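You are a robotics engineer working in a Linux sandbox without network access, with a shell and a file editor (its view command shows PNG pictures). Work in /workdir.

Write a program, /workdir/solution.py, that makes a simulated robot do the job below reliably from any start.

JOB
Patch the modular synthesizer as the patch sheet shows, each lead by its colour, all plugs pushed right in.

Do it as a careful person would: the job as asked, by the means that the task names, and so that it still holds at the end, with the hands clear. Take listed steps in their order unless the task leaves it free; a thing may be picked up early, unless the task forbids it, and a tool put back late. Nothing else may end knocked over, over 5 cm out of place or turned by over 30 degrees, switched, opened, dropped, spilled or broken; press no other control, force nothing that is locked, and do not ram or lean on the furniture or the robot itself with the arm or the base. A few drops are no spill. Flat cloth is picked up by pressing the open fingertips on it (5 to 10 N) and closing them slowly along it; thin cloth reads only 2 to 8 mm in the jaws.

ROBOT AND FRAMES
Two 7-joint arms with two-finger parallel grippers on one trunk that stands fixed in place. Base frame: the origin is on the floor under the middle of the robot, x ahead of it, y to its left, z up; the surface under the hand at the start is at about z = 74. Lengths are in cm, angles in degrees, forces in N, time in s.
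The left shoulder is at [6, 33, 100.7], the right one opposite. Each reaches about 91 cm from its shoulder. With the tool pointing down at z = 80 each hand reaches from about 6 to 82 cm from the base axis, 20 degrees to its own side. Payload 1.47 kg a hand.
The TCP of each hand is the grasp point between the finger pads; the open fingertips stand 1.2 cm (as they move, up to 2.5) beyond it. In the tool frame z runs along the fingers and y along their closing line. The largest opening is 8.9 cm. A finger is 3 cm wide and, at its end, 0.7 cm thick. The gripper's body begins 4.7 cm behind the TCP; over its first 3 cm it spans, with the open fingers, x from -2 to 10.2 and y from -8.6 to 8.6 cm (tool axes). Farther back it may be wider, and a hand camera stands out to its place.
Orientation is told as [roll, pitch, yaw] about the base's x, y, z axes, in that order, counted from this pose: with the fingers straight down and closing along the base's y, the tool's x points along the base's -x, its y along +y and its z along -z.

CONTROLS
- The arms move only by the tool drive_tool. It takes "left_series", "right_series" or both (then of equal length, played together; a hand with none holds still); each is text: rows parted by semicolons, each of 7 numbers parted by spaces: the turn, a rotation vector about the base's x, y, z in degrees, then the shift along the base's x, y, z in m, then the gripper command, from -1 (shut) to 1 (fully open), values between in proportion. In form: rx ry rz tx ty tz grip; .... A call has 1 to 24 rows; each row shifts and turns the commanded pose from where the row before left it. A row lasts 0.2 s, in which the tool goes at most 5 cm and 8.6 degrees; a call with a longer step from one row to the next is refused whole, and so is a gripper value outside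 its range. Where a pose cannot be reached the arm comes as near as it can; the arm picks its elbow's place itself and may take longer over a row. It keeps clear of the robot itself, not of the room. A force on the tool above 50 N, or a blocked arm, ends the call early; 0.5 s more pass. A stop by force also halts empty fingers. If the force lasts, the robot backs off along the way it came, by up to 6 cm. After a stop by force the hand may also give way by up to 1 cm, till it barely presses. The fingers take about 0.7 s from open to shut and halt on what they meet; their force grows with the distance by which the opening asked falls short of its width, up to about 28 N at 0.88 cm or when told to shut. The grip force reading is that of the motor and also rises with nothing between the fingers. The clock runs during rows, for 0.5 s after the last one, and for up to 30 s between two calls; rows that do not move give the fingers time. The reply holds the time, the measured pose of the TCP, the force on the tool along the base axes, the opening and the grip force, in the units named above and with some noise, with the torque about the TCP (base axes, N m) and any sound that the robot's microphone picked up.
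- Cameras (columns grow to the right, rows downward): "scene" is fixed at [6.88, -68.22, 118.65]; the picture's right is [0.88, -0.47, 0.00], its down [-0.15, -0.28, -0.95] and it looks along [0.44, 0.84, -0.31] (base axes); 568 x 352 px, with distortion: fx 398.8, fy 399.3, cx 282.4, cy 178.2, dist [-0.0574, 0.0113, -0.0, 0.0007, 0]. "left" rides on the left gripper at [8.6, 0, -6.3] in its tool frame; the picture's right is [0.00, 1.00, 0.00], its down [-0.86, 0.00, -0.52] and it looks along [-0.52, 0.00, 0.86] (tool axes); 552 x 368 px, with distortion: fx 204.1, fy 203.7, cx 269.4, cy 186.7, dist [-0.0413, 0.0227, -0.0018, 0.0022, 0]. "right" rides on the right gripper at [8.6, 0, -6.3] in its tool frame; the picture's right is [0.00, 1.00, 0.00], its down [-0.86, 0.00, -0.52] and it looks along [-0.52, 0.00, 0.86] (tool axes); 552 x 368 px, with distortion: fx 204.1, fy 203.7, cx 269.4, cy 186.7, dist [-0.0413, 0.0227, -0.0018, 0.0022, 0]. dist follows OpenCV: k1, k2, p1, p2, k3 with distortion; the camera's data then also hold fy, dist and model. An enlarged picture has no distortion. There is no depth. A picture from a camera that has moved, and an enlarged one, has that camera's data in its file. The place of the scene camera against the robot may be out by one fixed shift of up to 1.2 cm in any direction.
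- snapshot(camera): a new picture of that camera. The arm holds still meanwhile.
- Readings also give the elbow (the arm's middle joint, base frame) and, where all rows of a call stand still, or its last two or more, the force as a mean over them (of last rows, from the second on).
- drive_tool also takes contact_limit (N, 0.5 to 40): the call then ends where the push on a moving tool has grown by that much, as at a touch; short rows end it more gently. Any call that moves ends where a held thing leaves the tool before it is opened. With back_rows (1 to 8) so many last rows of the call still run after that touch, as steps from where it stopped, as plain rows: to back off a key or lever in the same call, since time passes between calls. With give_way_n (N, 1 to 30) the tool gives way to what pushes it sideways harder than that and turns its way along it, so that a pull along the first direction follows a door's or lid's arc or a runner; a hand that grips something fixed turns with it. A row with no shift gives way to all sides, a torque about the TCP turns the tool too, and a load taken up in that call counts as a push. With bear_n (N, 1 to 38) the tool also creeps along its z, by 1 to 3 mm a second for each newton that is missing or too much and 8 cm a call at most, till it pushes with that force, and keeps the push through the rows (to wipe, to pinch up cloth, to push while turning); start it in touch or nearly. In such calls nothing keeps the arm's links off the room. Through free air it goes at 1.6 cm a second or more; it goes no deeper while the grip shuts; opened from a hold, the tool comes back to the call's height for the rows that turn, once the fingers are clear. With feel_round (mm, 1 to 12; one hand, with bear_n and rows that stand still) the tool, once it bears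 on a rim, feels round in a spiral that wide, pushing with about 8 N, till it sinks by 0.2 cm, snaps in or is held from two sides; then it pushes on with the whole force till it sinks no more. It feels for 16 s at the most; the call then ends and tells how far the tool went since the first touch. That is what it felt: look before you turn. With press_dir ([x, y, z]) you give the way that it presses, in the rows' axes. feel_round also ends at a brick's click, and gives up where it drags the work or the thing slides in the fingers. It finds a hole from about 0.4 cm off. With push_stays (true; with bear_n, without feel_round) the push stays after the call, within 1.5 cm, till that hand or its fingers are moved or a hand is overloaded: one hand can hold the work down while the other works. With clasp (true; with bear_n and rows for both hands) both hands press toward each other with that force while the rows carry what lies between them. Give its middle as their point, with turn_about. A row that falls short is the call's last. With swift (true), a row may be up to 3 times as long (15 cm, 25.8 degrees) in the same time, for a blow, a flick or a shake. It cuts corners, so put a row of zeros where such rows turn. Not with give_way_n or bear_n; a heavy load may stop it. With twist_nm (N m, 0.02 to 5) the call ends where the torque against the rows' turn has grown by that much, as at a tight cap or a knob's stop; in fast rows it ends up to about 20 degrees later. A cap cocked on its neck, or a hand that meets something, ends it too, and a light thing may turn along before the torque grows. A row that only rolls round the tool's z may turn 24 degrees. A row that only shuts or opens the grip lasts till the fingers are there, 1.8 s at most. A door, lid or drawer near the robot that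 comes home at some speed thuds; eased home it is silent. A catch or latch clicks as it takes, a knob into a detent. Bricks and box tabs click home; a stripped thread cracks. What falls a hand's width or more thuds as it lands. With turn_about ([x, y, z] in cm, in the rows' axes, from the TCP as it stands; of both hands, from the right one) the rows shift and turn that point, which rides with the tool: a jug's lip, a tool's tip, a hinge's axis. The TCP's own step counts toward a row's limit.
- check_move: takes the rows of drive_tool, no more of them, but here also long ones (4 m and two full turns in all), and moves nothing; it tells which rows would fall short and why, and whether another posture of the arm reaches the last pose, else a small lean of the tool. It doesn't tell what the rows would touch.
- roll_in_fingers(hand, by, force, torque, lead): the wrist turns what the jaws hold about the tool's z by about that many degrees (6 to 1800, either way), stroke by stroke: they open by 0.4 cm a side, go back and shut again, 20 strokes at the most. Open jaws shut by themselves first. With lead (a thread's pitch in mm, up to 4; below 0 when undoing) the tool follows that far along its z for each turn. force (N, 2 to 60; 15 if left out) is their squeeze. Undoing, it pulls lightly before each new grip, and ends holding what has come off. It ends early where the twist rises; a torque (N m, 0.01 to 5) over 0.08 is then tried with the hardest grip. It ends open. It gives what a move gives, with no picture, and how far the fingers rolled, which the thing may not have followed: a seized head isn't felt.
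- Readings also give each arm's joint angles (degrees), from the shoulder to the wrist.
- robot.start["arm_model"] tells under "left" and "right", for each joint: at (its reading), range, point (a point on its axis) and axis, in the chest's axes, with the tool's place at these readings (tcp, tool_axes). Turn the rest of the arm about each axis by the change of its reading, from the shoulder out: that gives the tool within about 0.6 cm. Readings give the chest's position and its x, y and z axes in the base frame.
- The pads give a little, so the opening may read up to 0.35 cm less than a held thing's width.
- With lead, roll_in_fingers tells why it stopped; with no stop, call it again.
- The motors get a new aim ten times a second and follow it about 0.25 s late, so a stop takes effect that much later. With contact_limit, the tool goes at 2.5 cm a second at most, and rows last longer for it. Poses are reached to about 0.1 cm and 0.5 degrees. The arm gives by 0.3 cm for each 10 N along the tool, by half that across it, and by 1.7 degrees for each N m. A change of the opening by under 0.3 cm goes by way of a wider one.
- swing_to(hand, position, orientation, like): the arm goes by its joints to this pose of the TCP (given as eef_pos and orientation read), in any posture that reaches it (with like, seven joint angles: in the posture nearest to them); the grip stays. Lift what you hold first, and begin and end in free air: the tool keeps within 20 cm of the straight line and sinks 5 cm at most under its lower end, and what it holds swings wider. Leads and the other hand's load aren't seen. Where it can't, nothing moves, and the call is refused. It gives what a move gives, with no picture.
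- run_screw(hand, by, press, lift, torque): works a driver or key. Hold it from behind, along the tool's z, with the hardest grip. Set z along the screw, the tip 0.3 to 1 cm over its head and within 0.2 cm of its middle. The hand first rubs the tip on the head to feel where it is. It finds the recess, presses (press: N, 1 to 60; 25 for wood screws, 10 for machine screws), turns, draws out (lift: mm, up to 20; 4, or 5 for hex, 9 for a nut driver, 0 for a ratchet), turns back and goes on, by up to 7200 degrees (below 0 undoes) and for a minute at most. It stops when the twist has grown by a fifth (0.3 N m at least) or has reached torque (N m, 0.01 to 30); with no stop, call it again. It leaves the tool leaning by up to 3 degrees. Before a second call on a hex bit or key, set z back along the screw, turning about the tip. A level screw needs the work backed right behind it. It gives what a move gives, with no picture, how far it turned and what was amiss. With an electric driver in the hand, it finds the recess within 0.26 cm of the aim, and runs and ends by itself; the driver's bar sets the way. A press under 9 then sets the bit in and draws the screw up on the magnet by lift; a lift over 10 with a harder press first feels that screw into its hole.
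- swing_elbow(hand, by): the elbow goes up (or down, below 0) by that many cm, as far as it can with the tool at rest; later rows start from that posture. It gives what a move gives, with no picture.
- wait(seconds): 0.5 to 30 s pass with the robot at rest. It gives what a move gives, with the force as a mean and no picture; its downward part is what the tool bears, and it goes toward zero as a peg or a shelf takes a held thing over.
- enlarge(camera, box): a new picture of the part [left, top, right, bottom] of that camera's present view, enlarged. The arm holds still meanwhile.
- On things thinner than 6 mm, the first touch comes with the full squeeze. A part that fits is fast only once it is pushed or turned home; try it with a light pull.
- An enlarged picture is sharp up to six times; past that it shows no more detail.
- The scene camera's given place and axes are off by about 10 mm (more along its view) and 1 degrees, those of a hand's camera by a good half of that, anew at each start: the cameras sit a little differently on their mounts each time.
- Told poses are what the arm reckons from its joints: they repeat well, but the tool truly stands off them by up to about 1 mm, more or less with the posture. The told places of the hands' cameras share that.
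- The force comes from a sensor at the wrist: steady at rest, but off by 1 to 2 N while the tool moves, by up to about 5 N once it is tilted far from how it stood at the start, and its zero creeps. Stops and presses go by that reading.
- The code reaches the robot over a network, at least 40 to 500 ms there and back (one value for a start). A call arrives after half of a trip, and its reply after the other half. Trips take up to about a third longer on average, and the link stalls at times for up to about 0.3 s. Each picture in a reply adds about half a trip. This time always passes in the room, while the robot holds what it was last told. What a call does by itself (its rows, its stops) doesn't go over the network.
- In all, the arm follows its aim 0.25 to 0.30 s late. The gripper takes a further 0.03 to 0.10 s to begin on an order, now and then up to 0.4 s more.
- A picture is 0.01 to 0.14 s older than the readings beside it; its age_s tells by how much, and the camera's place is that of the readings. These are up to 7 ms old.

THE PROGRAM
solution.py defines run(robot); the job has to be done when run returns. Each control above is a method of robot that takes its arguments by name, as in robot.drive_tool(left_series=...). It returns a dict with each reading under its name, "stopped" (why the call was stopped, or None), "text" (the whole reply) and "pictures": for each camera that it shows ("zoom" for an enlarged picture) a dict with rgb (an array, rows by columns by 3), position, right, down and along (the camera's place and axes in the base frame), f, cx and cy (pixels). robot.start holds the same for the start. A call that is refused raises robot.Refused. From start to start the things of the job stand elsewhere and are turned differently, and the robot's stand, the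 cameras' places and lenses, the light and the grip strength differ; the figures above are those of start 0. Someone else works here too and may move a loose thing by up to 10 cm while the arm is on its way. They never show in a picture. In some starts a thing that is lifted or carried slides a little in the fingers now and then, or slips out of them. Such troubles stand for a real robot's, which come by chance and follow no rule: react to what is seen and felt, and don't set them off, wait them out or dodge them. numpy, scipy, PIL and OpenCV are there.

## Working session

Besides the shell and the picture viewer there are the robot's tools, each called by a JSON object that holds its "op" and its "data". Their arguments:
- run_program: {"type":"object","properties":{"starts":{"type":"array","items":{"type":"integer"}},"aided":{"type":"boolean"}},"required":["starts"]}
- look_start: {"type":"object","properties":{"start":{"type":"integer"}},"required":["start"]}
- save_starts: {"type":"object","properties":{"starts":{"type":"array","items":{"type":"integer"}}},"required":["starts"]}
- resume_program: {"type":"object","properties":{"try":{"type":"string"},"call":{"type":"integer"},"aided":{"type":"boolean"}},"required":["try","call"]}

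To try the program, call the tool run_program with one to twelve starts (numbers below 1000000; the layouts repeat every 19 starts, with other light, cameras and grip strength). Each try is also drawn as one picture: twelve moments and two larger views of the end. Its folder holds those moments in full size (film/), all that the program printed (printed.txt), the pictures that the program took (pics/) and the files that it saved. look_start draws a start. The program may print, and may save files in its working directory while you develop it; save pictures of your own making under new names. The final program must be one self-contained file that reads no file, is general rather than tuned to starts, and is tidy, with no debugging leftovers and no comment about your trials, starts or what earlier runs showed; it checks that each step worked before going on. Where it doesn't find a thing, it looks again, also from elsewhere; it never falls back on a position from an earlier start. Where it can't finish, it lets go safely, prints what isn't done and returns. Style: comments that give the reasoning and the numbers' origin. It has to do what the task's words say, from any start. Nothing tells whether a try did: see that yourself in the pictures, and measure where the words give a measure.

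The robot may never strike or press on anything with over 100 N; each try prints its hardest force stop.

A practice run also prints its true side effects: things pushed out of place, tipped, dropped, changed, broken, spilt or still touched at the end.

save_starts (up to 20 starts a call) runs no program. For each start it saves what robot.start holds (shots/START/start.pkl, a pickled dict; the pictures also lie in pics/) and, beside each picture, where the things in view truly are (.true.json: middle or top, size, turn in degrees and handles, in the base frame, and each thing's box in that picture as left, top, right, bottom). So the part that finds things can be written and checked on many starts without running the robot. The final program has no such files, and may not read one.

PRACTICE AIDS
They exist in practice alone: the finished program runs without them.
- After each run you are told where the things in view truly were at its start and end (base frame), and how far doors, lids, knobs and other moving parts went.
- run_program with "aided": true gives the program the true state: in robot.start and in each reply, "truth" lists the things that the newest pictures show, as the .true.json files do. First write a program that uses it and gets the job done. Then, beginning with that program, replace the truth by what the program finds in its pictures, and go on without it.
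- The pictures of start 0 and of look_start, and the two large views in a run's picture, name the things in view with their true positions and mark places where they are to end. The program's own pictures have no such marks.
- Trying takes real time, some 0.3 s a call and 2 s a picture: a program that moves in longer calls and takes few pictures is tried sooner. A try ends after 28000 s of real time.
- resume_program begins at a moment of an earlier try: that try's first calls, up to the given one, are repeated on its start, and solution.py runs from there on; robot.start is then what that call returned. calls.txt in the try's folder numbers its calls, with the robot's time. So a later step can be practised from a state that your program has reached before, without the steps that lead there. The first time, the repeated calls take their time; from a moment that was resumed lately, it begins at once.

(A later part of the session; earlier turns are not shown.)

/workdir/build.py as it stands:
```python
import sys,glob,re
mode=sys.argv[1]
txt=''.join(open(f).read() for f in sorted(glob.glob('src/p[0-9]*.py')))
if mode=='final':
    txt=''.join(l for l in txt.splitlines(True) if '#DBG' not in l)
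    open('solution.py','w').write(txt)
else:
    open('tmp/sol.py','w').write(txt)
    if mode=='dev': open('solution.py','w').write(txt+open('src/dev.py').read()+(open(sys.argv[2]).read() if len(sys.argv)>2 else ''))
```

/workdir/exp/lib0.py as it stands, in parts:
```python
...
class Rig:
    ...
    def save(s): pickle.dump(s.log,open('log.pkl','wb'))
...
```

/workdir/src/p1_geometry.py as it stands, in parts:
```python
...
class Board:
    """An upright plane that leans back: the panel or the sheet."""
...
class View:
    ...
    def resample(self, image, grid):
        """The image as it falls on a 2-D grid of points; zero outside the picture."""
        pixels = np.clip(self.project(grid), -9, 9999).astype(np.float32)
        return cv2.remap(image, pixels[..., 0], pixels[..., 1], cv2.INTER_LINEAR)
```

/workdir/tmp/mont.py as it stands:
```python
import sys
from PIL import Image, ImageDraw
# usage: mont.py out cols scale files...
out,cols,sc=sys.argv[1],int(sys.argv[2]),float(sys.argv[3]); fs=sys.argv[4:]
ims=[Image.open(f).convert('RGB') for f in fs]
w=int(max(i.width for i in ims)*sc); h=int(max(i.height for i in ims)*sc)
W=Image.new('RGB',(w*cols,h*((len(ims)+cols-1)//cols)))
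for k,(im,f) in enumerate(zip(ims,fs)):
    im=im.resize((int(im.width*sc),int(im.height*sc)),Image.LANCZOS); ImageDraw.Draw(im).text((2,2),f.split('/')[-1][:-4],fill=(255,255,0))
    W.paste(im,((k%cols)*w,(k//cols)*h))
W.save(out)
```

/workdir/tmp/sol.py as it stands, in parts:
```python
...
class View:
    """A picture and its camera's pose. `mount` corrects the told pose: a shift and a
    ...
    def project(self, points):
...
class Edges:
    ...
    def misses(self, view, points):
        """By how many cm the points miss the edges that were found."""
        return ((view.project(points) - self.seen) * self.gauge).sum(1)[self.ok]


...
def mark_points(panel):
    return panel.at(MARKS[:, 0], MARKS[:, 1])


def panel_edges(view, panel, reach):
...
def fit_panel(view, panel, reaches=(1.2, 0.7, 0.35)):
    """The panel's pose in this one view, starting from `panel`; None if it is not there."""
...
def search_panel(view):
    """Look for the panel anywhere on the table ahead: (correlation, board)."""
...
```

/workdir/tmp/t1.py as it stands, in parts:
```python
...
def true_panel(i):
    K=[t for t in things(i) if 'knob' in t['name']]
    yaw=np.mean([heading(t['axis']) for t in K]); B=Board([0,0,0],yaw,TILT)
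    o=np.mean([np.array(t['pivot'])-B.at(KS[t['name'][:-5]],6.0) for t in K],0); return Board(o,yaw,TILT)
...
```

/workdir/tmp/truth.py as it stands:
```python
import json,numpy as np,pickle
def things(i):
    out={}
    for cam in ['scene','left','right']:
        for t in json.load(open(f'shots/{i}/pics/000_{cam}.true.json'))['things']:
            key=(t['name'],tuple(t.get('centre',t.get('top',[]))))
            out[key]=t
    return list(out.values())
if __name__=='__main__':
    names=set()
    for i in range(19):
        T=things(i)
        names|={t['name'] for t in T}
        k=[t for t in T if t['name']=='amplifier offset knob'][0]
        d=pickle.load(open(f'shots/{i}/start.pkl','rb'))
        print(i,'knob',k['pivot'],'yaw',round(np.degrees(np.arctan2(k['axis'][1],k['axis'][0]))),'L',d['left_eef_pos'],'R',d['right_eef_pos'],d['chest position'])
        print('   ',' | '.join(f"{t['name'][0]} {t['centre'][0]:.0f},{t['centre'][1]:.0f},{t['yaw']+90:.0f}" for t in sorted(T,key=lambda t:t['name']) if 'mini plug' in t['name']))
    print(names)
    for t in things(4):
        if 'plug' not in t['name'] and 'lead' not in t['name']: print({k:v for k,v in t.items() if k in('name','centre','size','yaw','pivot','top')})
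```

```bash
cd /workdir; cat exp/lib0.py; cat exp/e6.py; ls exp tmp runs; nproc; free -g
```

```text
import numpy as np, cv2, json, pickle
from scipy.spatial.transform import Rotation as Rot
R0=np.diag([-1.,1,-1])
def rpy(r,p,y): return Rot.from_euler('xyz',[r,p,y],degrees=True).as_matrix()@R0
def aim(yaw,lean): return rpy(0,-lean,yaw)
def unit(v): return np.asarray(v,float)/np.linalg.norm(v)
class Rig:
    def __init__(s,robot):
        s.r=robot; s.st=robot.start; s.grip={'left':1.,'right':1.}; s.log=[]
    def pose(s,h): return np.array(s.st[h+'_eef_pos']), rpy(*s.st[h+'_orientation'])
    def keep(s,rep):
        if 'left_eef_pos' in rep: s.st=rep
        return rep
    def drive(s,h,rows,**kw):
        txt=';'.join(' '.join(f'{v:.5f}' for v in r) for r in rows)
        return s.keep(s.r.drive_tool(**{h+'_series':txt},**kw))
    def move(s,h,p=None,R=None,step=4.,turn=7.,**kw):
        p0,Ra=s.pose(h)
        p=p0 if p is None else np.array(p,float); R=Ra if R is None else R
        rv=Rot.from_matrix(R@Ra.T).as_rotvec(degrees=True); d=p-p0
        n=int(max(1,np.ceil(np.linalg.norm(d)/step),np.ceil(np.linalg.norm(rv)/turn)))
        rows=[[*(rv/n),*(d/n/100),s.grip[h]]]*n
        for i in range(0,n,24):
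            rep=s.drive(h,rows[i:i+24],**kw)
            if rep['stopped']: print('stopped',rep['stopped']); break
        return rep
    def setgrip(s,h,g):
        s.grip[h]=g
        return s.drive(h,[[0,0,0,0,0,0,g]])
    def show(s,h,tag=''):
        t=s.st
        print(tag,h,t['clock'],t[h+'_eef_pos'],t[h+'_orientation'],'F',t[h+'_wrist_force'],'T',t[h+'_wrist_torque'],'op',t[h+'_opening'],t[h+'_finger_force'],t['stopped'])
    def snap(s,cam):
        rep=s.r.snapshot(camera=cam); s.keep(rep); s.truth=rep.get('truth'); p=rep['pictures'][cam]
        s.log.append((cam,p,{k:v for k,v in s.st.items() if k!='pictures'},s.truth)); return p
    def zoom(s,cam,box):
        rep=s.r.enlarge(camera=cam,box=[int(round(b)) for b in box]); s.keep(rep); s.truth=rep.get('truth'); p=rep['pictures']['zoom']
        s.log.append((cam,p,{k:v for k,v in s.st.items() if k!='pictures'},s.truth)); return p
    def zoom_at(s,cam,X,k):
        if cam=='scene': c=s.r.start['pictures']['scene']; pos,Rc=c['position'],np.array([c['right'],c['down'],c['along']])
        else:
            c=s.r.start['pictures'][cam]; p0=np.array(s.r.start[cam+'_eef_pos']); Ra=rpy(*s.r.start[cam+'_orientation'])
            p,R=s.pose(cam); pos=p+R@Ra.T@(c['position']-p0); Rc=np.array([c['right'],c['down'],c['along']])@Ra@R.T
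        q=Rc@(np.array(X)-pos); u=c['f']*q[0]/q[2]+c['cx']; v=c['f']*q[1]/q[2]+c['cy']
        H,W=c['rgb'].shape[:2]; w,h=W/k/2,H/k/2
        u=np.clip(u,w,W-w); v=np.clip(v,h,H-h)
        return s.zoom(cam,[u-w,v-h,u+w,v+h])
    def save(s): pickle.dump(s.log,open('log.pkl','wb'))
def frame(x,y,z,yaw,tilt=24):
    c,s=np.cos(np.radians(yaw)),np.sin(np.radians(yaw)); ct,st=np.cos(np.radians(tilt)),np.sin(np.radians(tilt))
    f=np.array([c,s,0]); return np.array([x,y,z]),np.array([[s,-c,0],f*st+[0,0,ct],-f*ct+[0,0,st]])
def plugs(g,col):
    return [(t['centre'],t.get('yaw'),t.get('tilt')) for t in g.truth if t['name']==col+' mini plug']
CAM=np.array([8.6,0,-6.3]); 
def view(g,h,X,dist,yaw,lean,k,off=25):
    R=aim(yaw,lean); d=R@np.array([-np.sin(np.radians(off)),0,np.cos(np.radians(off))])
    p=np.array(X)-d*dist-R@CAM
    g.move(h,p,R); g.keep(g.r.wait(seconds=0.5))
    g.zoom_at(h,X,k)
def grab(g,h,c,yaw,lean,back):
    g.grip[h]=-0.4
    a=np.array([np.cos(np.radians(yaw)),np.sin(np.radians(yaw)),0]); R=aim(yaw,lean)
    tip=np.array(c)+a*2.76
    p=tip-a*back-R@[1.5,0,2.49]; p[2]=80
    g.move(h,p,R); p[2]=77.4; g.move(h,p,R); g.move(h,p,R)
    p[2]=76; g.move(h,p,R,step=0.15,contact_limit=2)
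    g.setgrip(h,-1); g.show(h,'shut')
    p,R=g.pose(h)
    return R.T@(tip-p),R.T@a
def run(robot):
    g=Rig(robot); h='right'
    def js(t): print(t,g.st[h+'_joint angles'],g.st[h+'_eef_pos'],g.st[h+'_orientation'],g.st[h+'_elbow'],g.st['clock'],g.st['stopped'] or '',g.st.get(h+" joints allow a turn about the tool's z of"))
    g.zoom('scene',[320,40,540,176])
    g.move(h,[42,-20,105],aim(0,0)); js('0')
    for y in (20,35,50,65,80):
        g.move(h,None,aim(y,0)); js(y)
    g.move(h,None,aim(0,0)); js('back')
    q=list(g.st[h+'_joint angles'])
    for like in ([18,-3,0,100,0,80,-160],[40,-10,-40,100,0,80,-160],[-20,-10,60,100,0,80,-160]):
        try:
            g.keep(robot.swing_to(hand=h,position=[42,-20,105],orientation=[0,0,0],like=like)); js('swing')
        except robot.Refused as e: print('refused',e)
    g.keep(robot.swing_to(hand=h,position=[42,-20,105],orientation=[0,0,180],like=[18,-3,0,100,0,80,20])); js('flip')
    g.keep(robot.swing_to(hand=h,position=[42,-10,105],orientation=[0,-45,0],like=[30,-3,0,120,-30,40,-120])); js('sheet')
    g.snap(h); g.zoom_at(h,[83,-3,110],2)
    print(g.st['text'])
    g.save()
exp:
e1.py
e2.py
e3.py
e4.py
e5.py
e6.py
lib0.py

runs:
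002_start0
003_start0
004_start0
005_start0
006_start0
007_start0
008_start6

tmp:
all_left_0.png
all_left_1.png
all_right_0.png
all_right_1.png
all_scene_0.png
all_scene_1.png
ba.py
ba2.py
ba3.py
ik.py
m.png
m2.png
mont.py
plugdim.py
rect.py
sol.py
t1.py
top.py
truth.py
x0.npy
2
               total        used        free      shared  buff/cache   available
Mem:               3           0           3           0           0           3
Swap:              0           0           0
```

View /workdir/start0/pics/000_scene.png

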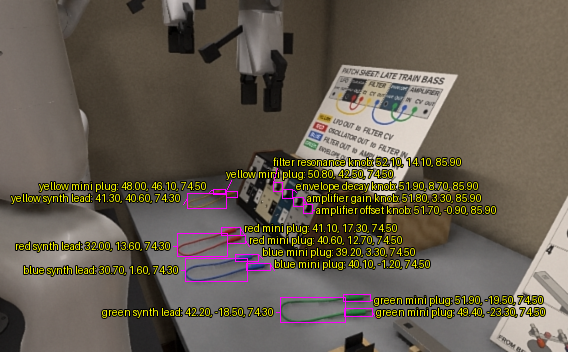

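View /workdir/tmp/all_left_0.png

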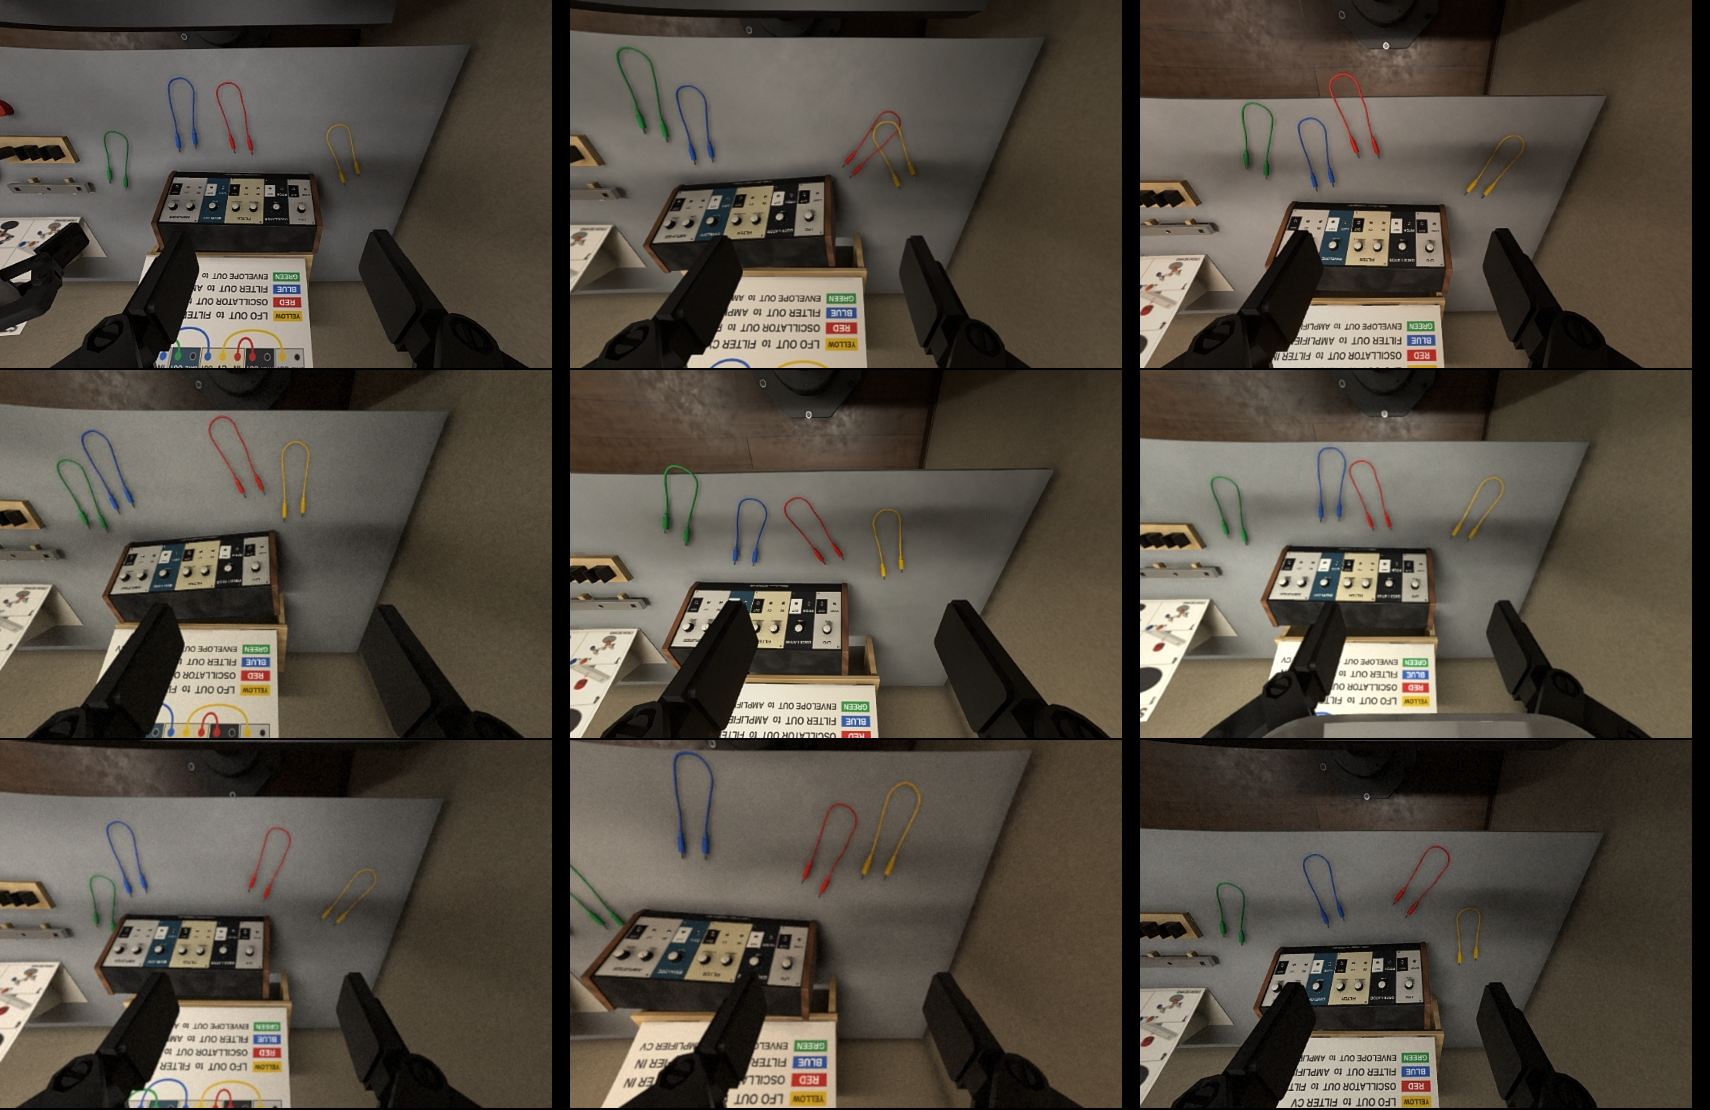

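```bash
cd /workdir; ls runs/008_start6 runs/008_start6/pics; python3 tmp/truth.py | head -60; cat tmp/top.py
```

```text
runs/008_start6:
calls.txt
film
film.png
log.pkl
pics
printed.txt
solution.py

runs/008_start6/pics:
000_left.json
000_left.png
000_right.json
000_right.png
000_scene.json
000_scene.png
001_zoom.json
001_zoom.png
018_right.json
018_right.png
019_zoom.json
019_zoom.png
0 knob [52.3, -1.0, 85.6] yaw -2 L [31.84, 22.71, 118.45] R [38.98, -3.61, 109.53] [-0.0, -0.01, 100.68]
    b 39,3,-4 | b 40,-1,-4 | g 52,-20,-19 | g 49,-23,-18 | r 41,17,9 | r 41,13,9 | y 48,46,24 | y 51,42,24
1 knob [54.4, -14.9, 85.6] yaw 4 L [33.34, 20.59, 112.58] R [37.33, -11.95, 108.6] [0.02, 0.01, 100.69]
    b 42,-8,-7 | b 42,-13,-7 | g 37,-17,-10 | g 35,-21,-10 | r 46,26,-38 | r 44,24,-36 | y 46,40,28 | y 49,36,29
2 knob [63.5, -16.7, 85.6] yaw -2 L [38.11, 9.04, 110.79] R [39.79, -23.65, 108.72] [-0.01, 0.0, 100.72]
    b 52,-9,0 | b 54,-13,0 | g 50,-24,-22 | g 48,-28,-21 | r 45,2,13 | r 45,-2,13 | y 56,29,-28 | y 56,25,-28
3 knob [57.8, -19.6, 85.6] yaw 6 L [36.59, 13.93, 117.31] R [38.81, -25.1, 109.01] [-0.01, -0.0, 100.72]
    b 42,-20,7 | b 44,-24,7 | g 49,-29,1 | g 48,-33,1 | r 39,12,25 | r 40,7,25 | y 44,22,1 | y 46,17,1
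4 knob [65.0, -19.8, 85.6] yaw -1 L [36.5, 14.34, 109.4] R [37.22, -12.15, 109.09] [0.02, 0.0, 100.7]
    b 54,-6,-21 | b 53,-11,-21 | g 48,-21,-27 | g 45,-24,-27 | r 52,13,29 | r 53,9,29 | y 56,28,12 | y 58,24,12
5 knob [58.6, -18.5, 85.6] yaw -1 L [37.63, 10.93, 115.12] R [33.89, -19.65, 111.27] [-0.02, 0.0, 100.68]
    b 45,-6,-12 | b 45,-11,-12 | g 52,-33,-13 | g 50,-37,-13 | r 48,6,14 | r 48,1,14 | y 51,27,-25 | y 50,23,-25
6 knob [56.0, -17.6, 85.6] yaw -1 L [35.46, 16.65, 116.95] R [36.11, -15.15, 115.98] [0.0, 0.02, 100.71]
    b 43,-14,0 | b 44,-18,0 | g 56,-27,-18 | g 54,-31,-18 | r 46,17,-22 | r 43,13,-22 | y 53,37,-33 | y 52,33,-33
7 knob [56.7, -6.6, 85.6] yaw -4 L [41.19, 33.96, 108.64] R [38.66, -6.23, 116.08] [0.0, -0.01, 100.7]
    b 39,8,-19 | b 39,4,-18 | g 55,-17,14 | g 55,-22,14 | r 47,31,-26 | r 44,27,-26 | y 43,44,-17 | y 43,39,-17
8 knob [62.2, -11.3, 85.6] yaw 3 L [34.56, 18.38, 112.53] R [37.07, -12.66, 108.8] [-0.0, -0.02, 100.69]
    b 48,3,8 | b 50,-1,8 | g 56,-25,-21 | g 53,-28,-21 | r 47,20,-34 | r 44,17,-34 | y 60,38,7 | y 62,33,7
9 knob [56.0, -4.9, 85.6] yaw 3 L [35.44, 29.78, 114.51] R [38.24, -8.56, 110.97] [-0.0, 0.01, 100.7]
    b 36,4,-15 | b 36,-1,-15 | g 40,-13,-12 | g 38,-17,-12 | r 43,30,15 | r 43,26,15 | y 39,39,32 | y 43,36,32
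10 knob [61.9, -12.5, 85.6] yaw -3 L [37.81, 26.62, 108.82] R [38.37, -8.13, 108.78] [-0.0, -0.0, 100.7]
    b 47,2,6 | b 49,-2,6 | g 51,-14,19 | g 51,-18,19 | r 50,11,8 | r 50,6,8 | y 46,30,2 | y 47,26,2
11 knob [59.1, -16.4, 85.6] yaw -9 L [36.57, 14.04, 117.68] R [36.15, -14.93, 118.04] [0.0, 0.01, 100.7]
    b 50,-11,-13 | b 50,-16,-13 | g 62,-27,-13 | g 60,-31,-13 | r 49,7,-29 | r 46,4,-29 | y 54,26,29 | y 57,23,29
import pickle,numpy as np,cv2
from PIL import Image
def proj(p,X):
    Rc=np.array([p['right'],p['down'],p['along']]); q=(X-p['position'])@Rc.T
    z=np.maximum(q[...,2],1e-3); x=q[...,0]/z; y=q[...,1]/z
    if 'dist' in p:
        k1,k2,p1,p2,k3=p['dist']; r2=x*x+y*y; g=1+k1*r2+k2*r2*r2
        x,y=x*g+2*p1*x*y+p2*(r2+2*x*x), y*g+p1*(r2+2*y*y)+2*p2*x*y
        x=np.where(r2>4,99,x)
    return np.stack([p['f']*x+p['cx'],p.get('fy',p['f'])*y+p['cy']],-1)
if __name__=='__main__':
    s=3; tiles=[]
    for i in range(19):
        d=pickle.load(open(f'shots/{i}/start.pkl','rb'))
        xs=np.arange(95,5,-1/s); ys=np.arange(80,-60,-1/s)
        X=np.stack([*np.meshgrid(xs,ys,indexing='ij'),np.full((len(xs),len(ys)),74.)],-1)
        o=[]
        for c in('left','right'):
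            uv=proj(d['pictures'][c],X).astype(np.float32); o.append(cv2.remap(d['pictures'][c]['rgb'],uv[...,0],uv[...,1],cv2.INTER_LINEAR))
        im=np.where((X[...,1:2]>-12),o[0],o[1]).astype(np.uint8).copy()
        for y in range(-60,81,20): cv2.putText(im,str(y),(int((80-y)*s),265),0,0.35,(255,255,0)); cv2.line(im,(int((80-y)*s),0),(int((80-y)*s),270),(255,255,0),1) if y in(60,) else None
        for x in range(20,95,20): cv2.putText(im,str(x),(0,int((95-x)*s)),0,0.35,(0,255,255))
        cv2.putText(im,str(i),(390,20),0,0.6,(255,0,255),2)
        tiles.append(im); print(i,d['left_elbow'],d['left_joint angles'],d['right_elbow'])
    tiles.append(tiles[0]*0)
    Image.fromarray(np.vstack([np.hstack(tiles[k*4:k*4+4]) for k in range(5)])).save('tmp/m.png')Traceback (most recent call last):
  File "/workdir/tmp/truth.py", line 14, in <module>
    k=[t for t in T if t['name']=='amplifier offset knob'][0]
      ~~~~~~~~~~~~~~~~~~~~~~~~~~~~~~~~~~~~~~~~~~~~~~~~~~~~^^^
IndexError: list index out of range
```

```bash
cd /workdir; python3 tmp/mont.py tmp/m.png 2 1.6 runs/008_start6/pics/001_zoom.png runs/008_start6/pics/018_right.png runs/008_start6/pics/019_zoom.png; python3 - <<'E'
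import sys; sys.path.insert(0,'tmp')
from truth import things
for t in things(6):
    if 'plug' not in t['name'] and 'lead' not in t['name']: print({k:v for k,v in t.items() if k!='box'})
E
```

```text
{'name': 'amplifier gain knob', 'centre': [55.4, -13.4, 85.9], 'handles': [[55.3, -13.4, 85.9]], 'moves': 'turns', 'axis': [0.91, -0.01, -0.41], 'pivot': [56.0, -13.4, 85.6], 'now': -40.0, 'shut_open': [-140.0, 140.0]}
{'name': 'amplifier offset knob', 'centre': [55.3, -17.6, 85.9], 'handles': [[55.2, -17.6, 85.9]], 'moves': 'turns', 'axis': [0.91, -0.01, -0.41], 'pivot': [56.0, -17.6, 85.6], 'now': 25.0, 'shut_open': [-140.0, 140.0]}
{'name': 'envelope decay knob', 'centre': [55.4, -8.0, 85.9], 'handles': [[55.3, -8.0, 85.9]], 'moves': 'turns', 'axis': [0.91, -0.01, -0.41], 'pivot': [56.1, -8.0, 85.6], 'now': 70.0, 'shut_open': [-140.0, 140.0]}
{'name': 'lfo rate knob', 'centre': [55.7, 13.0, 85.9], 'handles': [[55.6, 13.0, 85.9]], 'moves': 'turns', 'axis': [0.91, -0.01, -0.41], 'pivot': [56.4, 13.0, 85.6], 'now': -40.0, 'shut_open': [-140.0, 140.0]}
```

View /workdir/tmp/m.png

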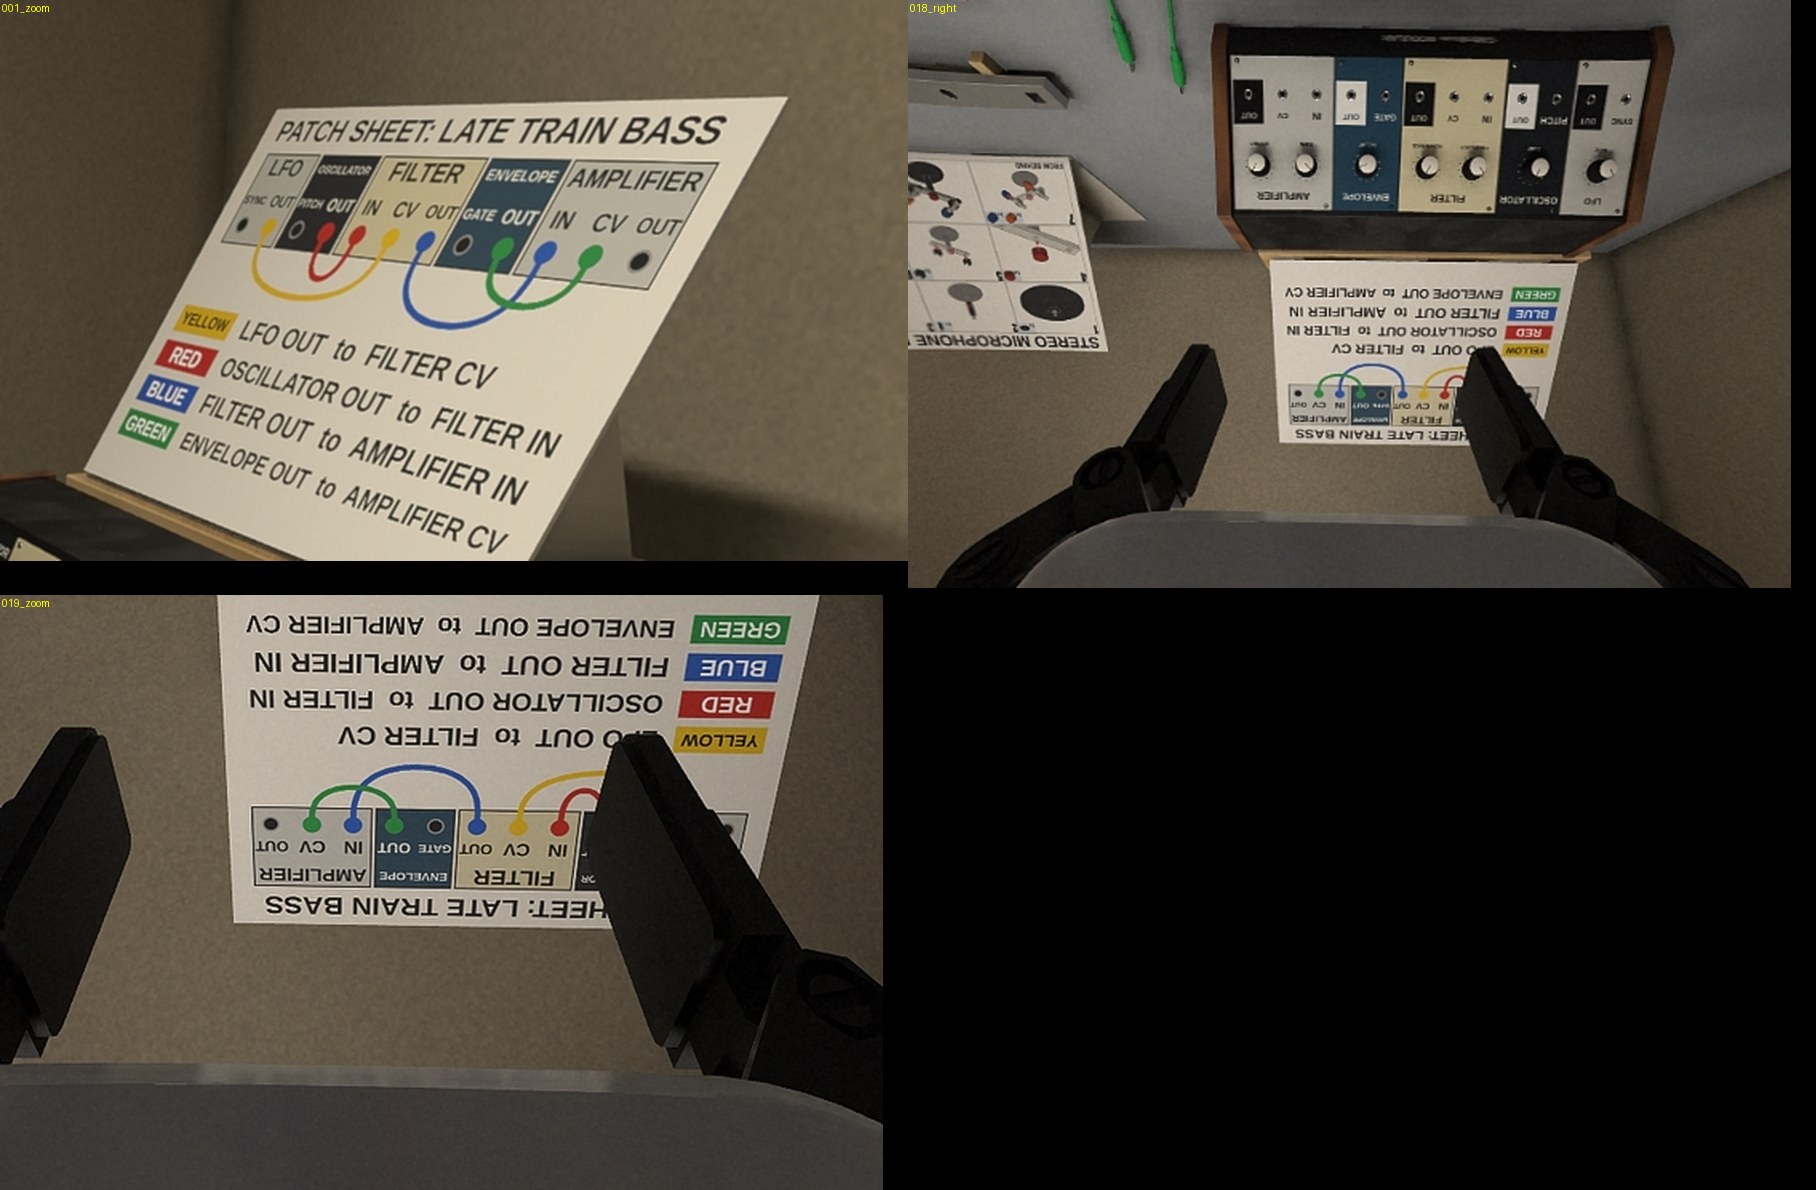

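```bash
cd /workdir; cat > tmp/sh1.py <<'E'
import sys,pickle; sys.path.insert(0,'tmp')
from sol import *; from t1 import true_panel
from PIL import Image
L=pickle.load(open('runs/008_start6/log.pkl','rb'))
print([(l[0],l[1]['rgb'].shape,l[1]['f']) for l in L])
d=pickle.load(open('shots/6/start.pkl','rb')); T=true_panel(6)
def mount_for(p):
    v=View(p); sc,b=search_panel(v); f=fit_panel(v,b); e=panel_edges(v,f,0.3)
    r=least_squares(lambda m: np.r_[e.misses(View(p,m),mark_points(T))/0.05,m/1.0],np.zeros(6),loss='soft_l1'); return r.x
ms=mount_for(d['pictures']['scene']); mr=mount_for(L[1][1]); print(ms,mr)
vs,vr,vz=View(L[0][1],ms),View(L[1][1],mr),View(L[2][1],mr)
# features: name -> pixel in montage
A=lambda x,y:np.array([x/1.6-.2,y/1.6-.2]); B=lambda x,y:np.array([(x-908)/1.6-.2,y/1.6-.2]); C=lambda x,y:np.array([x/1.6-.2,(y-595)/1.6-.2])
F={'topright':[(vs,A(788,97)),(vz,C(233,922))],'d11':[(vs,A(638,261)),(vz,C(270,824))],'d10':[(vs,A(590,257)),(vz,C(311,824))],'d7':[(vs,A(462,245)),(vz,C(435,826))],'d4':[(vs,A(357,235)),(vz,C(560,827))],'d0':[(vs,A(242,225)),(vz,C(728,829))],
'botleft':[(vs,A(83,470)),(vr,B(1578,264))],'green':[(vs,A(147,429)),(vz,C(740,629))],'yellow':[(vs,A(205,322)),(vz,C(720,740))]}
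for k,o in F.items():
    r=least_squares(lambda X:np.concatenate([v.project(X)-p for v,p in o]),[80,0,105]); print(k,r.x.round(2),r.fun.round(1))
print(T.origin,T.yaw)
E
python3 build.py lib; python3 tmp/sh1.py
```

```text
[('scene', (351, 568, 3), 966.5), ('right', (368, 552, 3), 204.1), ('right', (372, 552, 3), 400.1)]
[ 0.36  0.24 -0.43  0.7  -1.35 -0.6 ] [ 0.01  0.72 -1.   -0.18  0.62  0.56]
topright [ 87.24 -20.06 114.48] [0.  0.2 0.1 0.3]
d11 [ 82.53 -16.76 106.47] [0.  0.1 0.  0.1]
d10 [ 82.56 -13.56 106.44] [0.  0.1 0.  0.2]
d7 [ 82.53  -3.9  106.44] [0.  0.1 0.  0.1]
d4 [ 82.62   5.84 106.42] [0.  0.4 0.1 0.4]
d0 [ 82.73  18.91 106.36] [0.  0.2 0.  0.2]
botleft [72.28 22.14 88.49] [ 0.1 -0.2 -0.  -0.4]
green [74.43 16.88 92.4 ] [ 0.1 -0.3 -0.  -0.3]
yellow [78.8  16.95 99.81] [-0.  -0.1 -0.  -0.1]
[53.73 -1.97 80.12] -0.6295986084102668
```

```bash
cd /workdir; cat >> tmp/sh1.py <<'E'
S=Board([82.6,1.07,106.42],-0.3,30)
s,u=np.meshgrid(np.arange(-23,23,0.05),np.arange(11,-22,-0.05))
ims=[v.resample(v.rgb,S.at(s,u)).copy() for v in (vs,vz)]
for im in ims:
    for k in range(-22,23,2): cv2.putText(im,str(k),(int((k+23)*20),10),0,0.35,(0,255,255)); cv2.line(im,(int((k+23)*20),10),(int((k+23)*20),20),(0,255,255))
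    for k in range(-20,11,2): cv2.putText(im,str(k),(0,int((11-k)*20)),0,0.35,(0,255,255)); cv2.line(im,(20,int((11-k)*20)),(30,int((11-k)*20)),(0,255,255))
Image.fromarray(np.hstack(ims)).save('tmp/m.png')
E
python3 tmp/sh1.py >/dev/null
```

```text
(no output)
```

View /workdir/tmp/m.png

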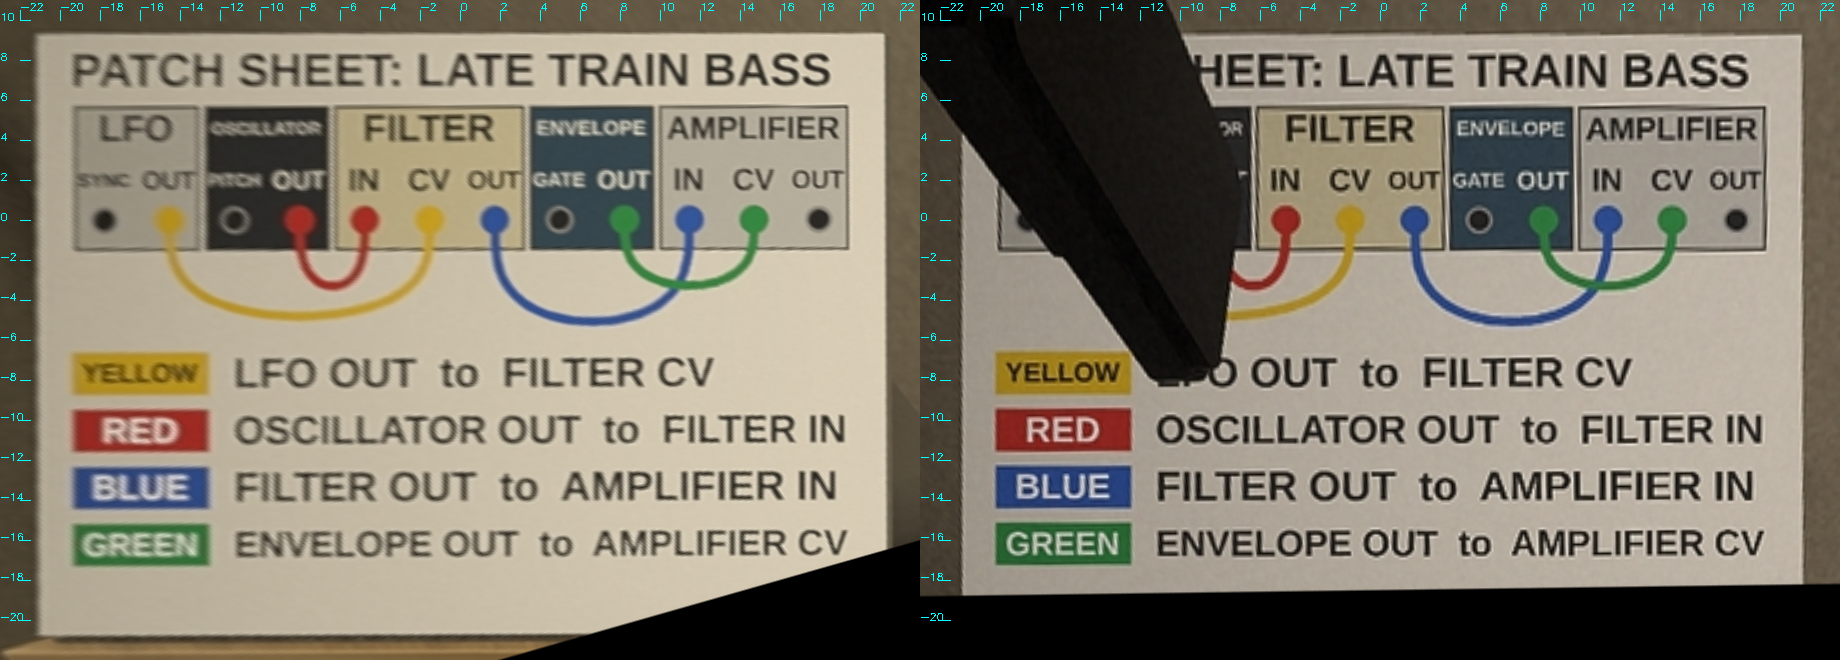

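```bash
cd /workdir; cat exp/e5.py; cat runs/007_start0/printed.txt | cut -c1-260 | head -80; ls runs/007_start0/pics/*.png runs/006_start0/pics/*.png runs/004_start0/pics/*.png | tr '\n' ' '
```

```text
def run(robot):
    g=Rig(robot); h='right'
    O,A=frame(50.33,14.70,80.17,-1.77)
    c=np.array([39.2,3.3,74.53])
    tip,ax=grab(g,h,c,-4,25,4.35)
    p,R=g.pose(h); g.move(h,p+[0,0,7])
    R=aim(-1.77,1); J=O+A[0]*1.5
    def at(n,s=0,u=0): return J+A[2]*n+A[0]*s+A[1]*u-R@tip
    def log(t=''):
        p,Rn=g.pose(h); print(t,(A@(p+Rn@tip-J)).round(2),(A@g.st[h+'_wrist_force']).round(1),g.st[h+'_opening'],(g.st['stopped'] or '')[:60], [l for l in g.st['text'].split('\n') if not l.startswith(('left','right','chest','clock','stopped'))] or '')
    def chk(): g.zoom_at('scene',J,3); print(plugs(g,'blue'))
    g.move(h,at(2),R); g.move(h,at(1),R); g.move(h,at(0.3),R); log('start'); chk()
    g.drive(h,[[0,0,0,*(-A[2]*0.001),-1]]*8); log()
    for k in range(16):
        g.drive(h,[[0,0,0,*(-A[2]*0.0015),-1]]); log()
        if A[2]@g.st[h+'_wrist_force']>24: break
    chk()
    for k in range(14):
        g.drive(h,[[0,0,0,*(A[2]*0.0025),-1]]); log('pull')
    chk()
    for s,u in((.2,0),(-.2,0),(0,.2),(0,-.2),(.3,0),(-.3,0),(0,.3),(0,-.3)):
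        g.move(h,at(.6,s,u),R); g.move(h,at(.3,s,u),R); log('from')
        g.drive(h,[[0,0,0,*(-A[2]*0.001),-1]]*10,contact_limit=6); log('  to')
        g.drive(h,[[0,0,0,*(A[2]*0.003),-1]]*4)
    chk()
    g.move(h,at(.6,.3,.25),R); g.move(h,at(.1,.3,.25),R); log('from')
    g.drive(h,[[0,0,0,0,0,0,-1]]*2,bear_n=14,feel_round=5,press_dir=[float(v) for v in -A[2]]); log('feel')
    chk()
    g.save()
stopped stopped in row 5 (right hand): the force on the tool changed by as much as was asked; the commanded pose now lies on the row's line, as far along as the tool got
shut right 6.7 [37.93, 3.35, 76.91] [0.2, -24.6, -4.3] F [0.4, 0.1, 0.2] T [-0.03, 0.01, -0.01] op 1.1 28.2 None
start [ 0.04 -0.04  0.26] [-0.  -0.2 -0.2] 1.06  
[([47.5, 13.2, 81.4], -91.0, 67), ([40.7, -0.6, 74.6], -156.0, 85)]
 [-0.07 -0.09 -0.43] [-1.2 -0.7  0.7] 1.06  
 [-0.07 -0.07 -0.54] [-1.8 -0.8  1.5] 1.06  
 [-0.05 -0.07 -0.65] [-1.2 -0.   2.8] 1.06  
 [-0.04 -0.08 -0.84] [-1.9 -0.   2.5] 1.06  
 [-0.07 -0.08 -0.99] [-1.2 -0.8  2. ] 1.06  
 [-0.06 -0.08 -1.06] [0.6 0.4 5.3] 1.06  
 [-0.06 -0.1  -1.09] [0.9 0.5 6.3] 1.06  
 [-0.06 -0.08 -1.2 ] [1.6 0.2 7.7] 1.06  
 [-0.08 -0.07 -1.43] [1.4 0.3 6.9] 1.06  
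 [-0.07 -0.08 -1.5 ] [0.8 0.  6.9] 1.06  ['heard: snap']
 [-0.08 -0.09 -1.63] [2.1 0.9 9. ] 1.06  
 [-0.09 -0.1  -1.64] [ 3.5  1.7 11.7] 1.06  
 [-0.1  -0.1  -1.63] [ 3.8  1.3 12.9] 1.06  
 [-0.13 -0.11 -1.65] [ 6.1  2.5 16.8] 1.1  
 [-0.13 -0.12 -1.65] [ 6.7  2.4 18.2] 1.1  
 [-0.13 -0.09 -1.64] [ 9.3  3.3 23.1] 1.1  
 [-0.13 -0.1  -1.64] [ 9.8  4.4 25.5] 1.1  
[([49.2, 13.3, 80.6], -92.0, 66), ([40.9, -0.5, 74.6], -161.0, 87)]
pull [-0.13 -0.1  -1.64] [ 7.2  3.4 20.6] 1.1  
pull [-0.13 -0.09 -1.64] [ 4.3  2.1 15.6] 1.1  
pull [-0.13 -0.09 -1.65] [ 3.9  1.5 12.1] 1.1  
pull [-0.13 -0.1  -1.64] [1.6 0.6 7.2] 1.1  
pull [-0.11 -0.07 -1.64] [-0.4 -0.3  2.5] 1.1  
pull [-0.04 -0.03 -1.65] [-2.3 -1.5 -2.2] 1.06  
pull [ 0.02  0.02 -1.62] [-3.4 -1.7 -6.7] 1.1  
pull [ 0.06  0.04 -1.43] [-3.8 -1.6 -7.7] 1.1  
pull [ 0.08  0.1  -1.25] [-4.1 -1.5 -8.2] 1.1  
pull [-0.03 -0.07 -0.46] [ 0.2 -0.4  0.1] 1.06  ['heard: pop']
pull [-0.09 -0.09 -0.2 ] [-0.1  0.1 -0. ] 0.0 stopped in row 1 (right hand): the held thing left the tool; 
pull [-0.08 -0.1   0.08] [ 0.2  0.1 -0.2] 0.0  
pull [-0.06 -0.06  0.32] [ 0.2  0.2 -0.1] 0.0  
pull [-0.08 -0.02  0.58] [-0.2 -0.3 -0.3] 0.0  
[([47.9, 13.3, 80.4], -91.0, 81), ([40.9, -0.5, 74.5], -157.0, 90)]
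from [ 0.2  -0.06  0.25] [ 0.  -0.3 -0.1] 0.0  
  to [ 0.14  0.01 -0.72] [-0.  -0.1 -0.2] 0.0  
from [-0.18  0.    0.31] [ 0.1 -0.  -0.2] 0.0  
  to [-0.16  0.01 -0.71] [ 0.3  0.1 -0.1] 0.0  
from [0.04 0.2  0.31] [-0.1  0.1  0. ] 0.0  
  to [-0.01  0.23 -0.62] [ 0.1 -0.1 -0. ] 0.0  
from [ 0.01 -0.29  0.31] [-0.4 -0.1  0.8] 0.0  
  to [-0.   -0.29 -0.76] [ 0.2 -0.  -0.2] 0.0  
from [0.28 0.03 0.29] [-0.1  0.1 -0. ] 0.0  
  to [ 0.25  0.04 -0.67] [-0.  -0.  -0.2] 0.0  
from [-0.25  0.12  0.3 ] [-0.   0.1 -0.1] 0.0  
  to [-0.35  0.05 -0.65] [-0.2  0.3 -0.1] 0.0  
from [-0.05  0.35  0.41] [ 0.1 -0.1 -0.2] 0.0  
  to [-0.05  0.31 -0.65] [-0.1 -0.1 -0.2] 0.0  
from [-0.03 -0.25  0.26] [ 0.2 -0.  -0.2] 0.0  
  to [-0.07 -0.26 -0.7 ] [ 0.1 -0.  -0.1] 0.0  
[([47.9, 13.3, 80.3], -91.0, 85), ([40.9, -0.5, 74.5], -157.0, 90)]
from [0.3  0.26 0.02] [-0.  -0.1 -0.2] 0.0  
feel [ 0.46  0.92 -1.7 ] [-2.8  0.7  9.2] 0.0  ['the right tool went since the first touch: [0.24, -0.24, 0.55]']
[([46.2, 13.2, 74.5], -96.0, 90), ([41.1, -0.2, 74.5], -150.0, 90)]
runs/004_start0/pics/000_left.png runs/004_start0/pics/000_right.png runs/004_start0/pics/000_scene.png runs/004_start0/pics/024_zoom.png runs/004_start0/pics/028_zoom.png runs/004_start0/pics/029_zoom.png runs/004_start0/pics/031_zoom.png runs/004_start0/pics/033_zoom.png runs/004_start0/pics/034_zoom.png runs/004_start0/pics/035_zoom.png runs/004_start0/pics/037_zoom.png runs/004_start0/pics/040_zoom.png runs/004_start0/pics/042_zoom.png runs/004_start0/pics/044_zoom.png runs/004_start0/pics/045_right.png runs/006_start0/pics/000_left.png runs/006_start0/pics/000_right.png runs/006_start0/pics/000_scene.png runs/006_start0/pics/003_zoom.png runs/006_start0/pics/015_zoom.png runs/006_start0/pics/016_zoom.png runs/006_start0/pics/030_zoom.png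 runs/006_start0/pics/037_zoom.png runs/006_start0/pics/044_zoom.png runs/006_start0/pics/045_zoom.png runs/006_start0/pics/049_zoom.png runs/006_start0/pics/050_zoom.png runs/006_start0/pics/053_zoom.png runs/007_start0/pics/000_left.png runs/007_start0/pics/000_right.png runs/007_start0/pics/000_scene.png runs/007_start0/pics/012_zoom.png runs/007_start0/pics/032_zoom.png runs/007_start0/pics/049_zoom.png runs/007_start0/pics/090_zoom.png runs/007_start0/pics/096_zoom.png 
```

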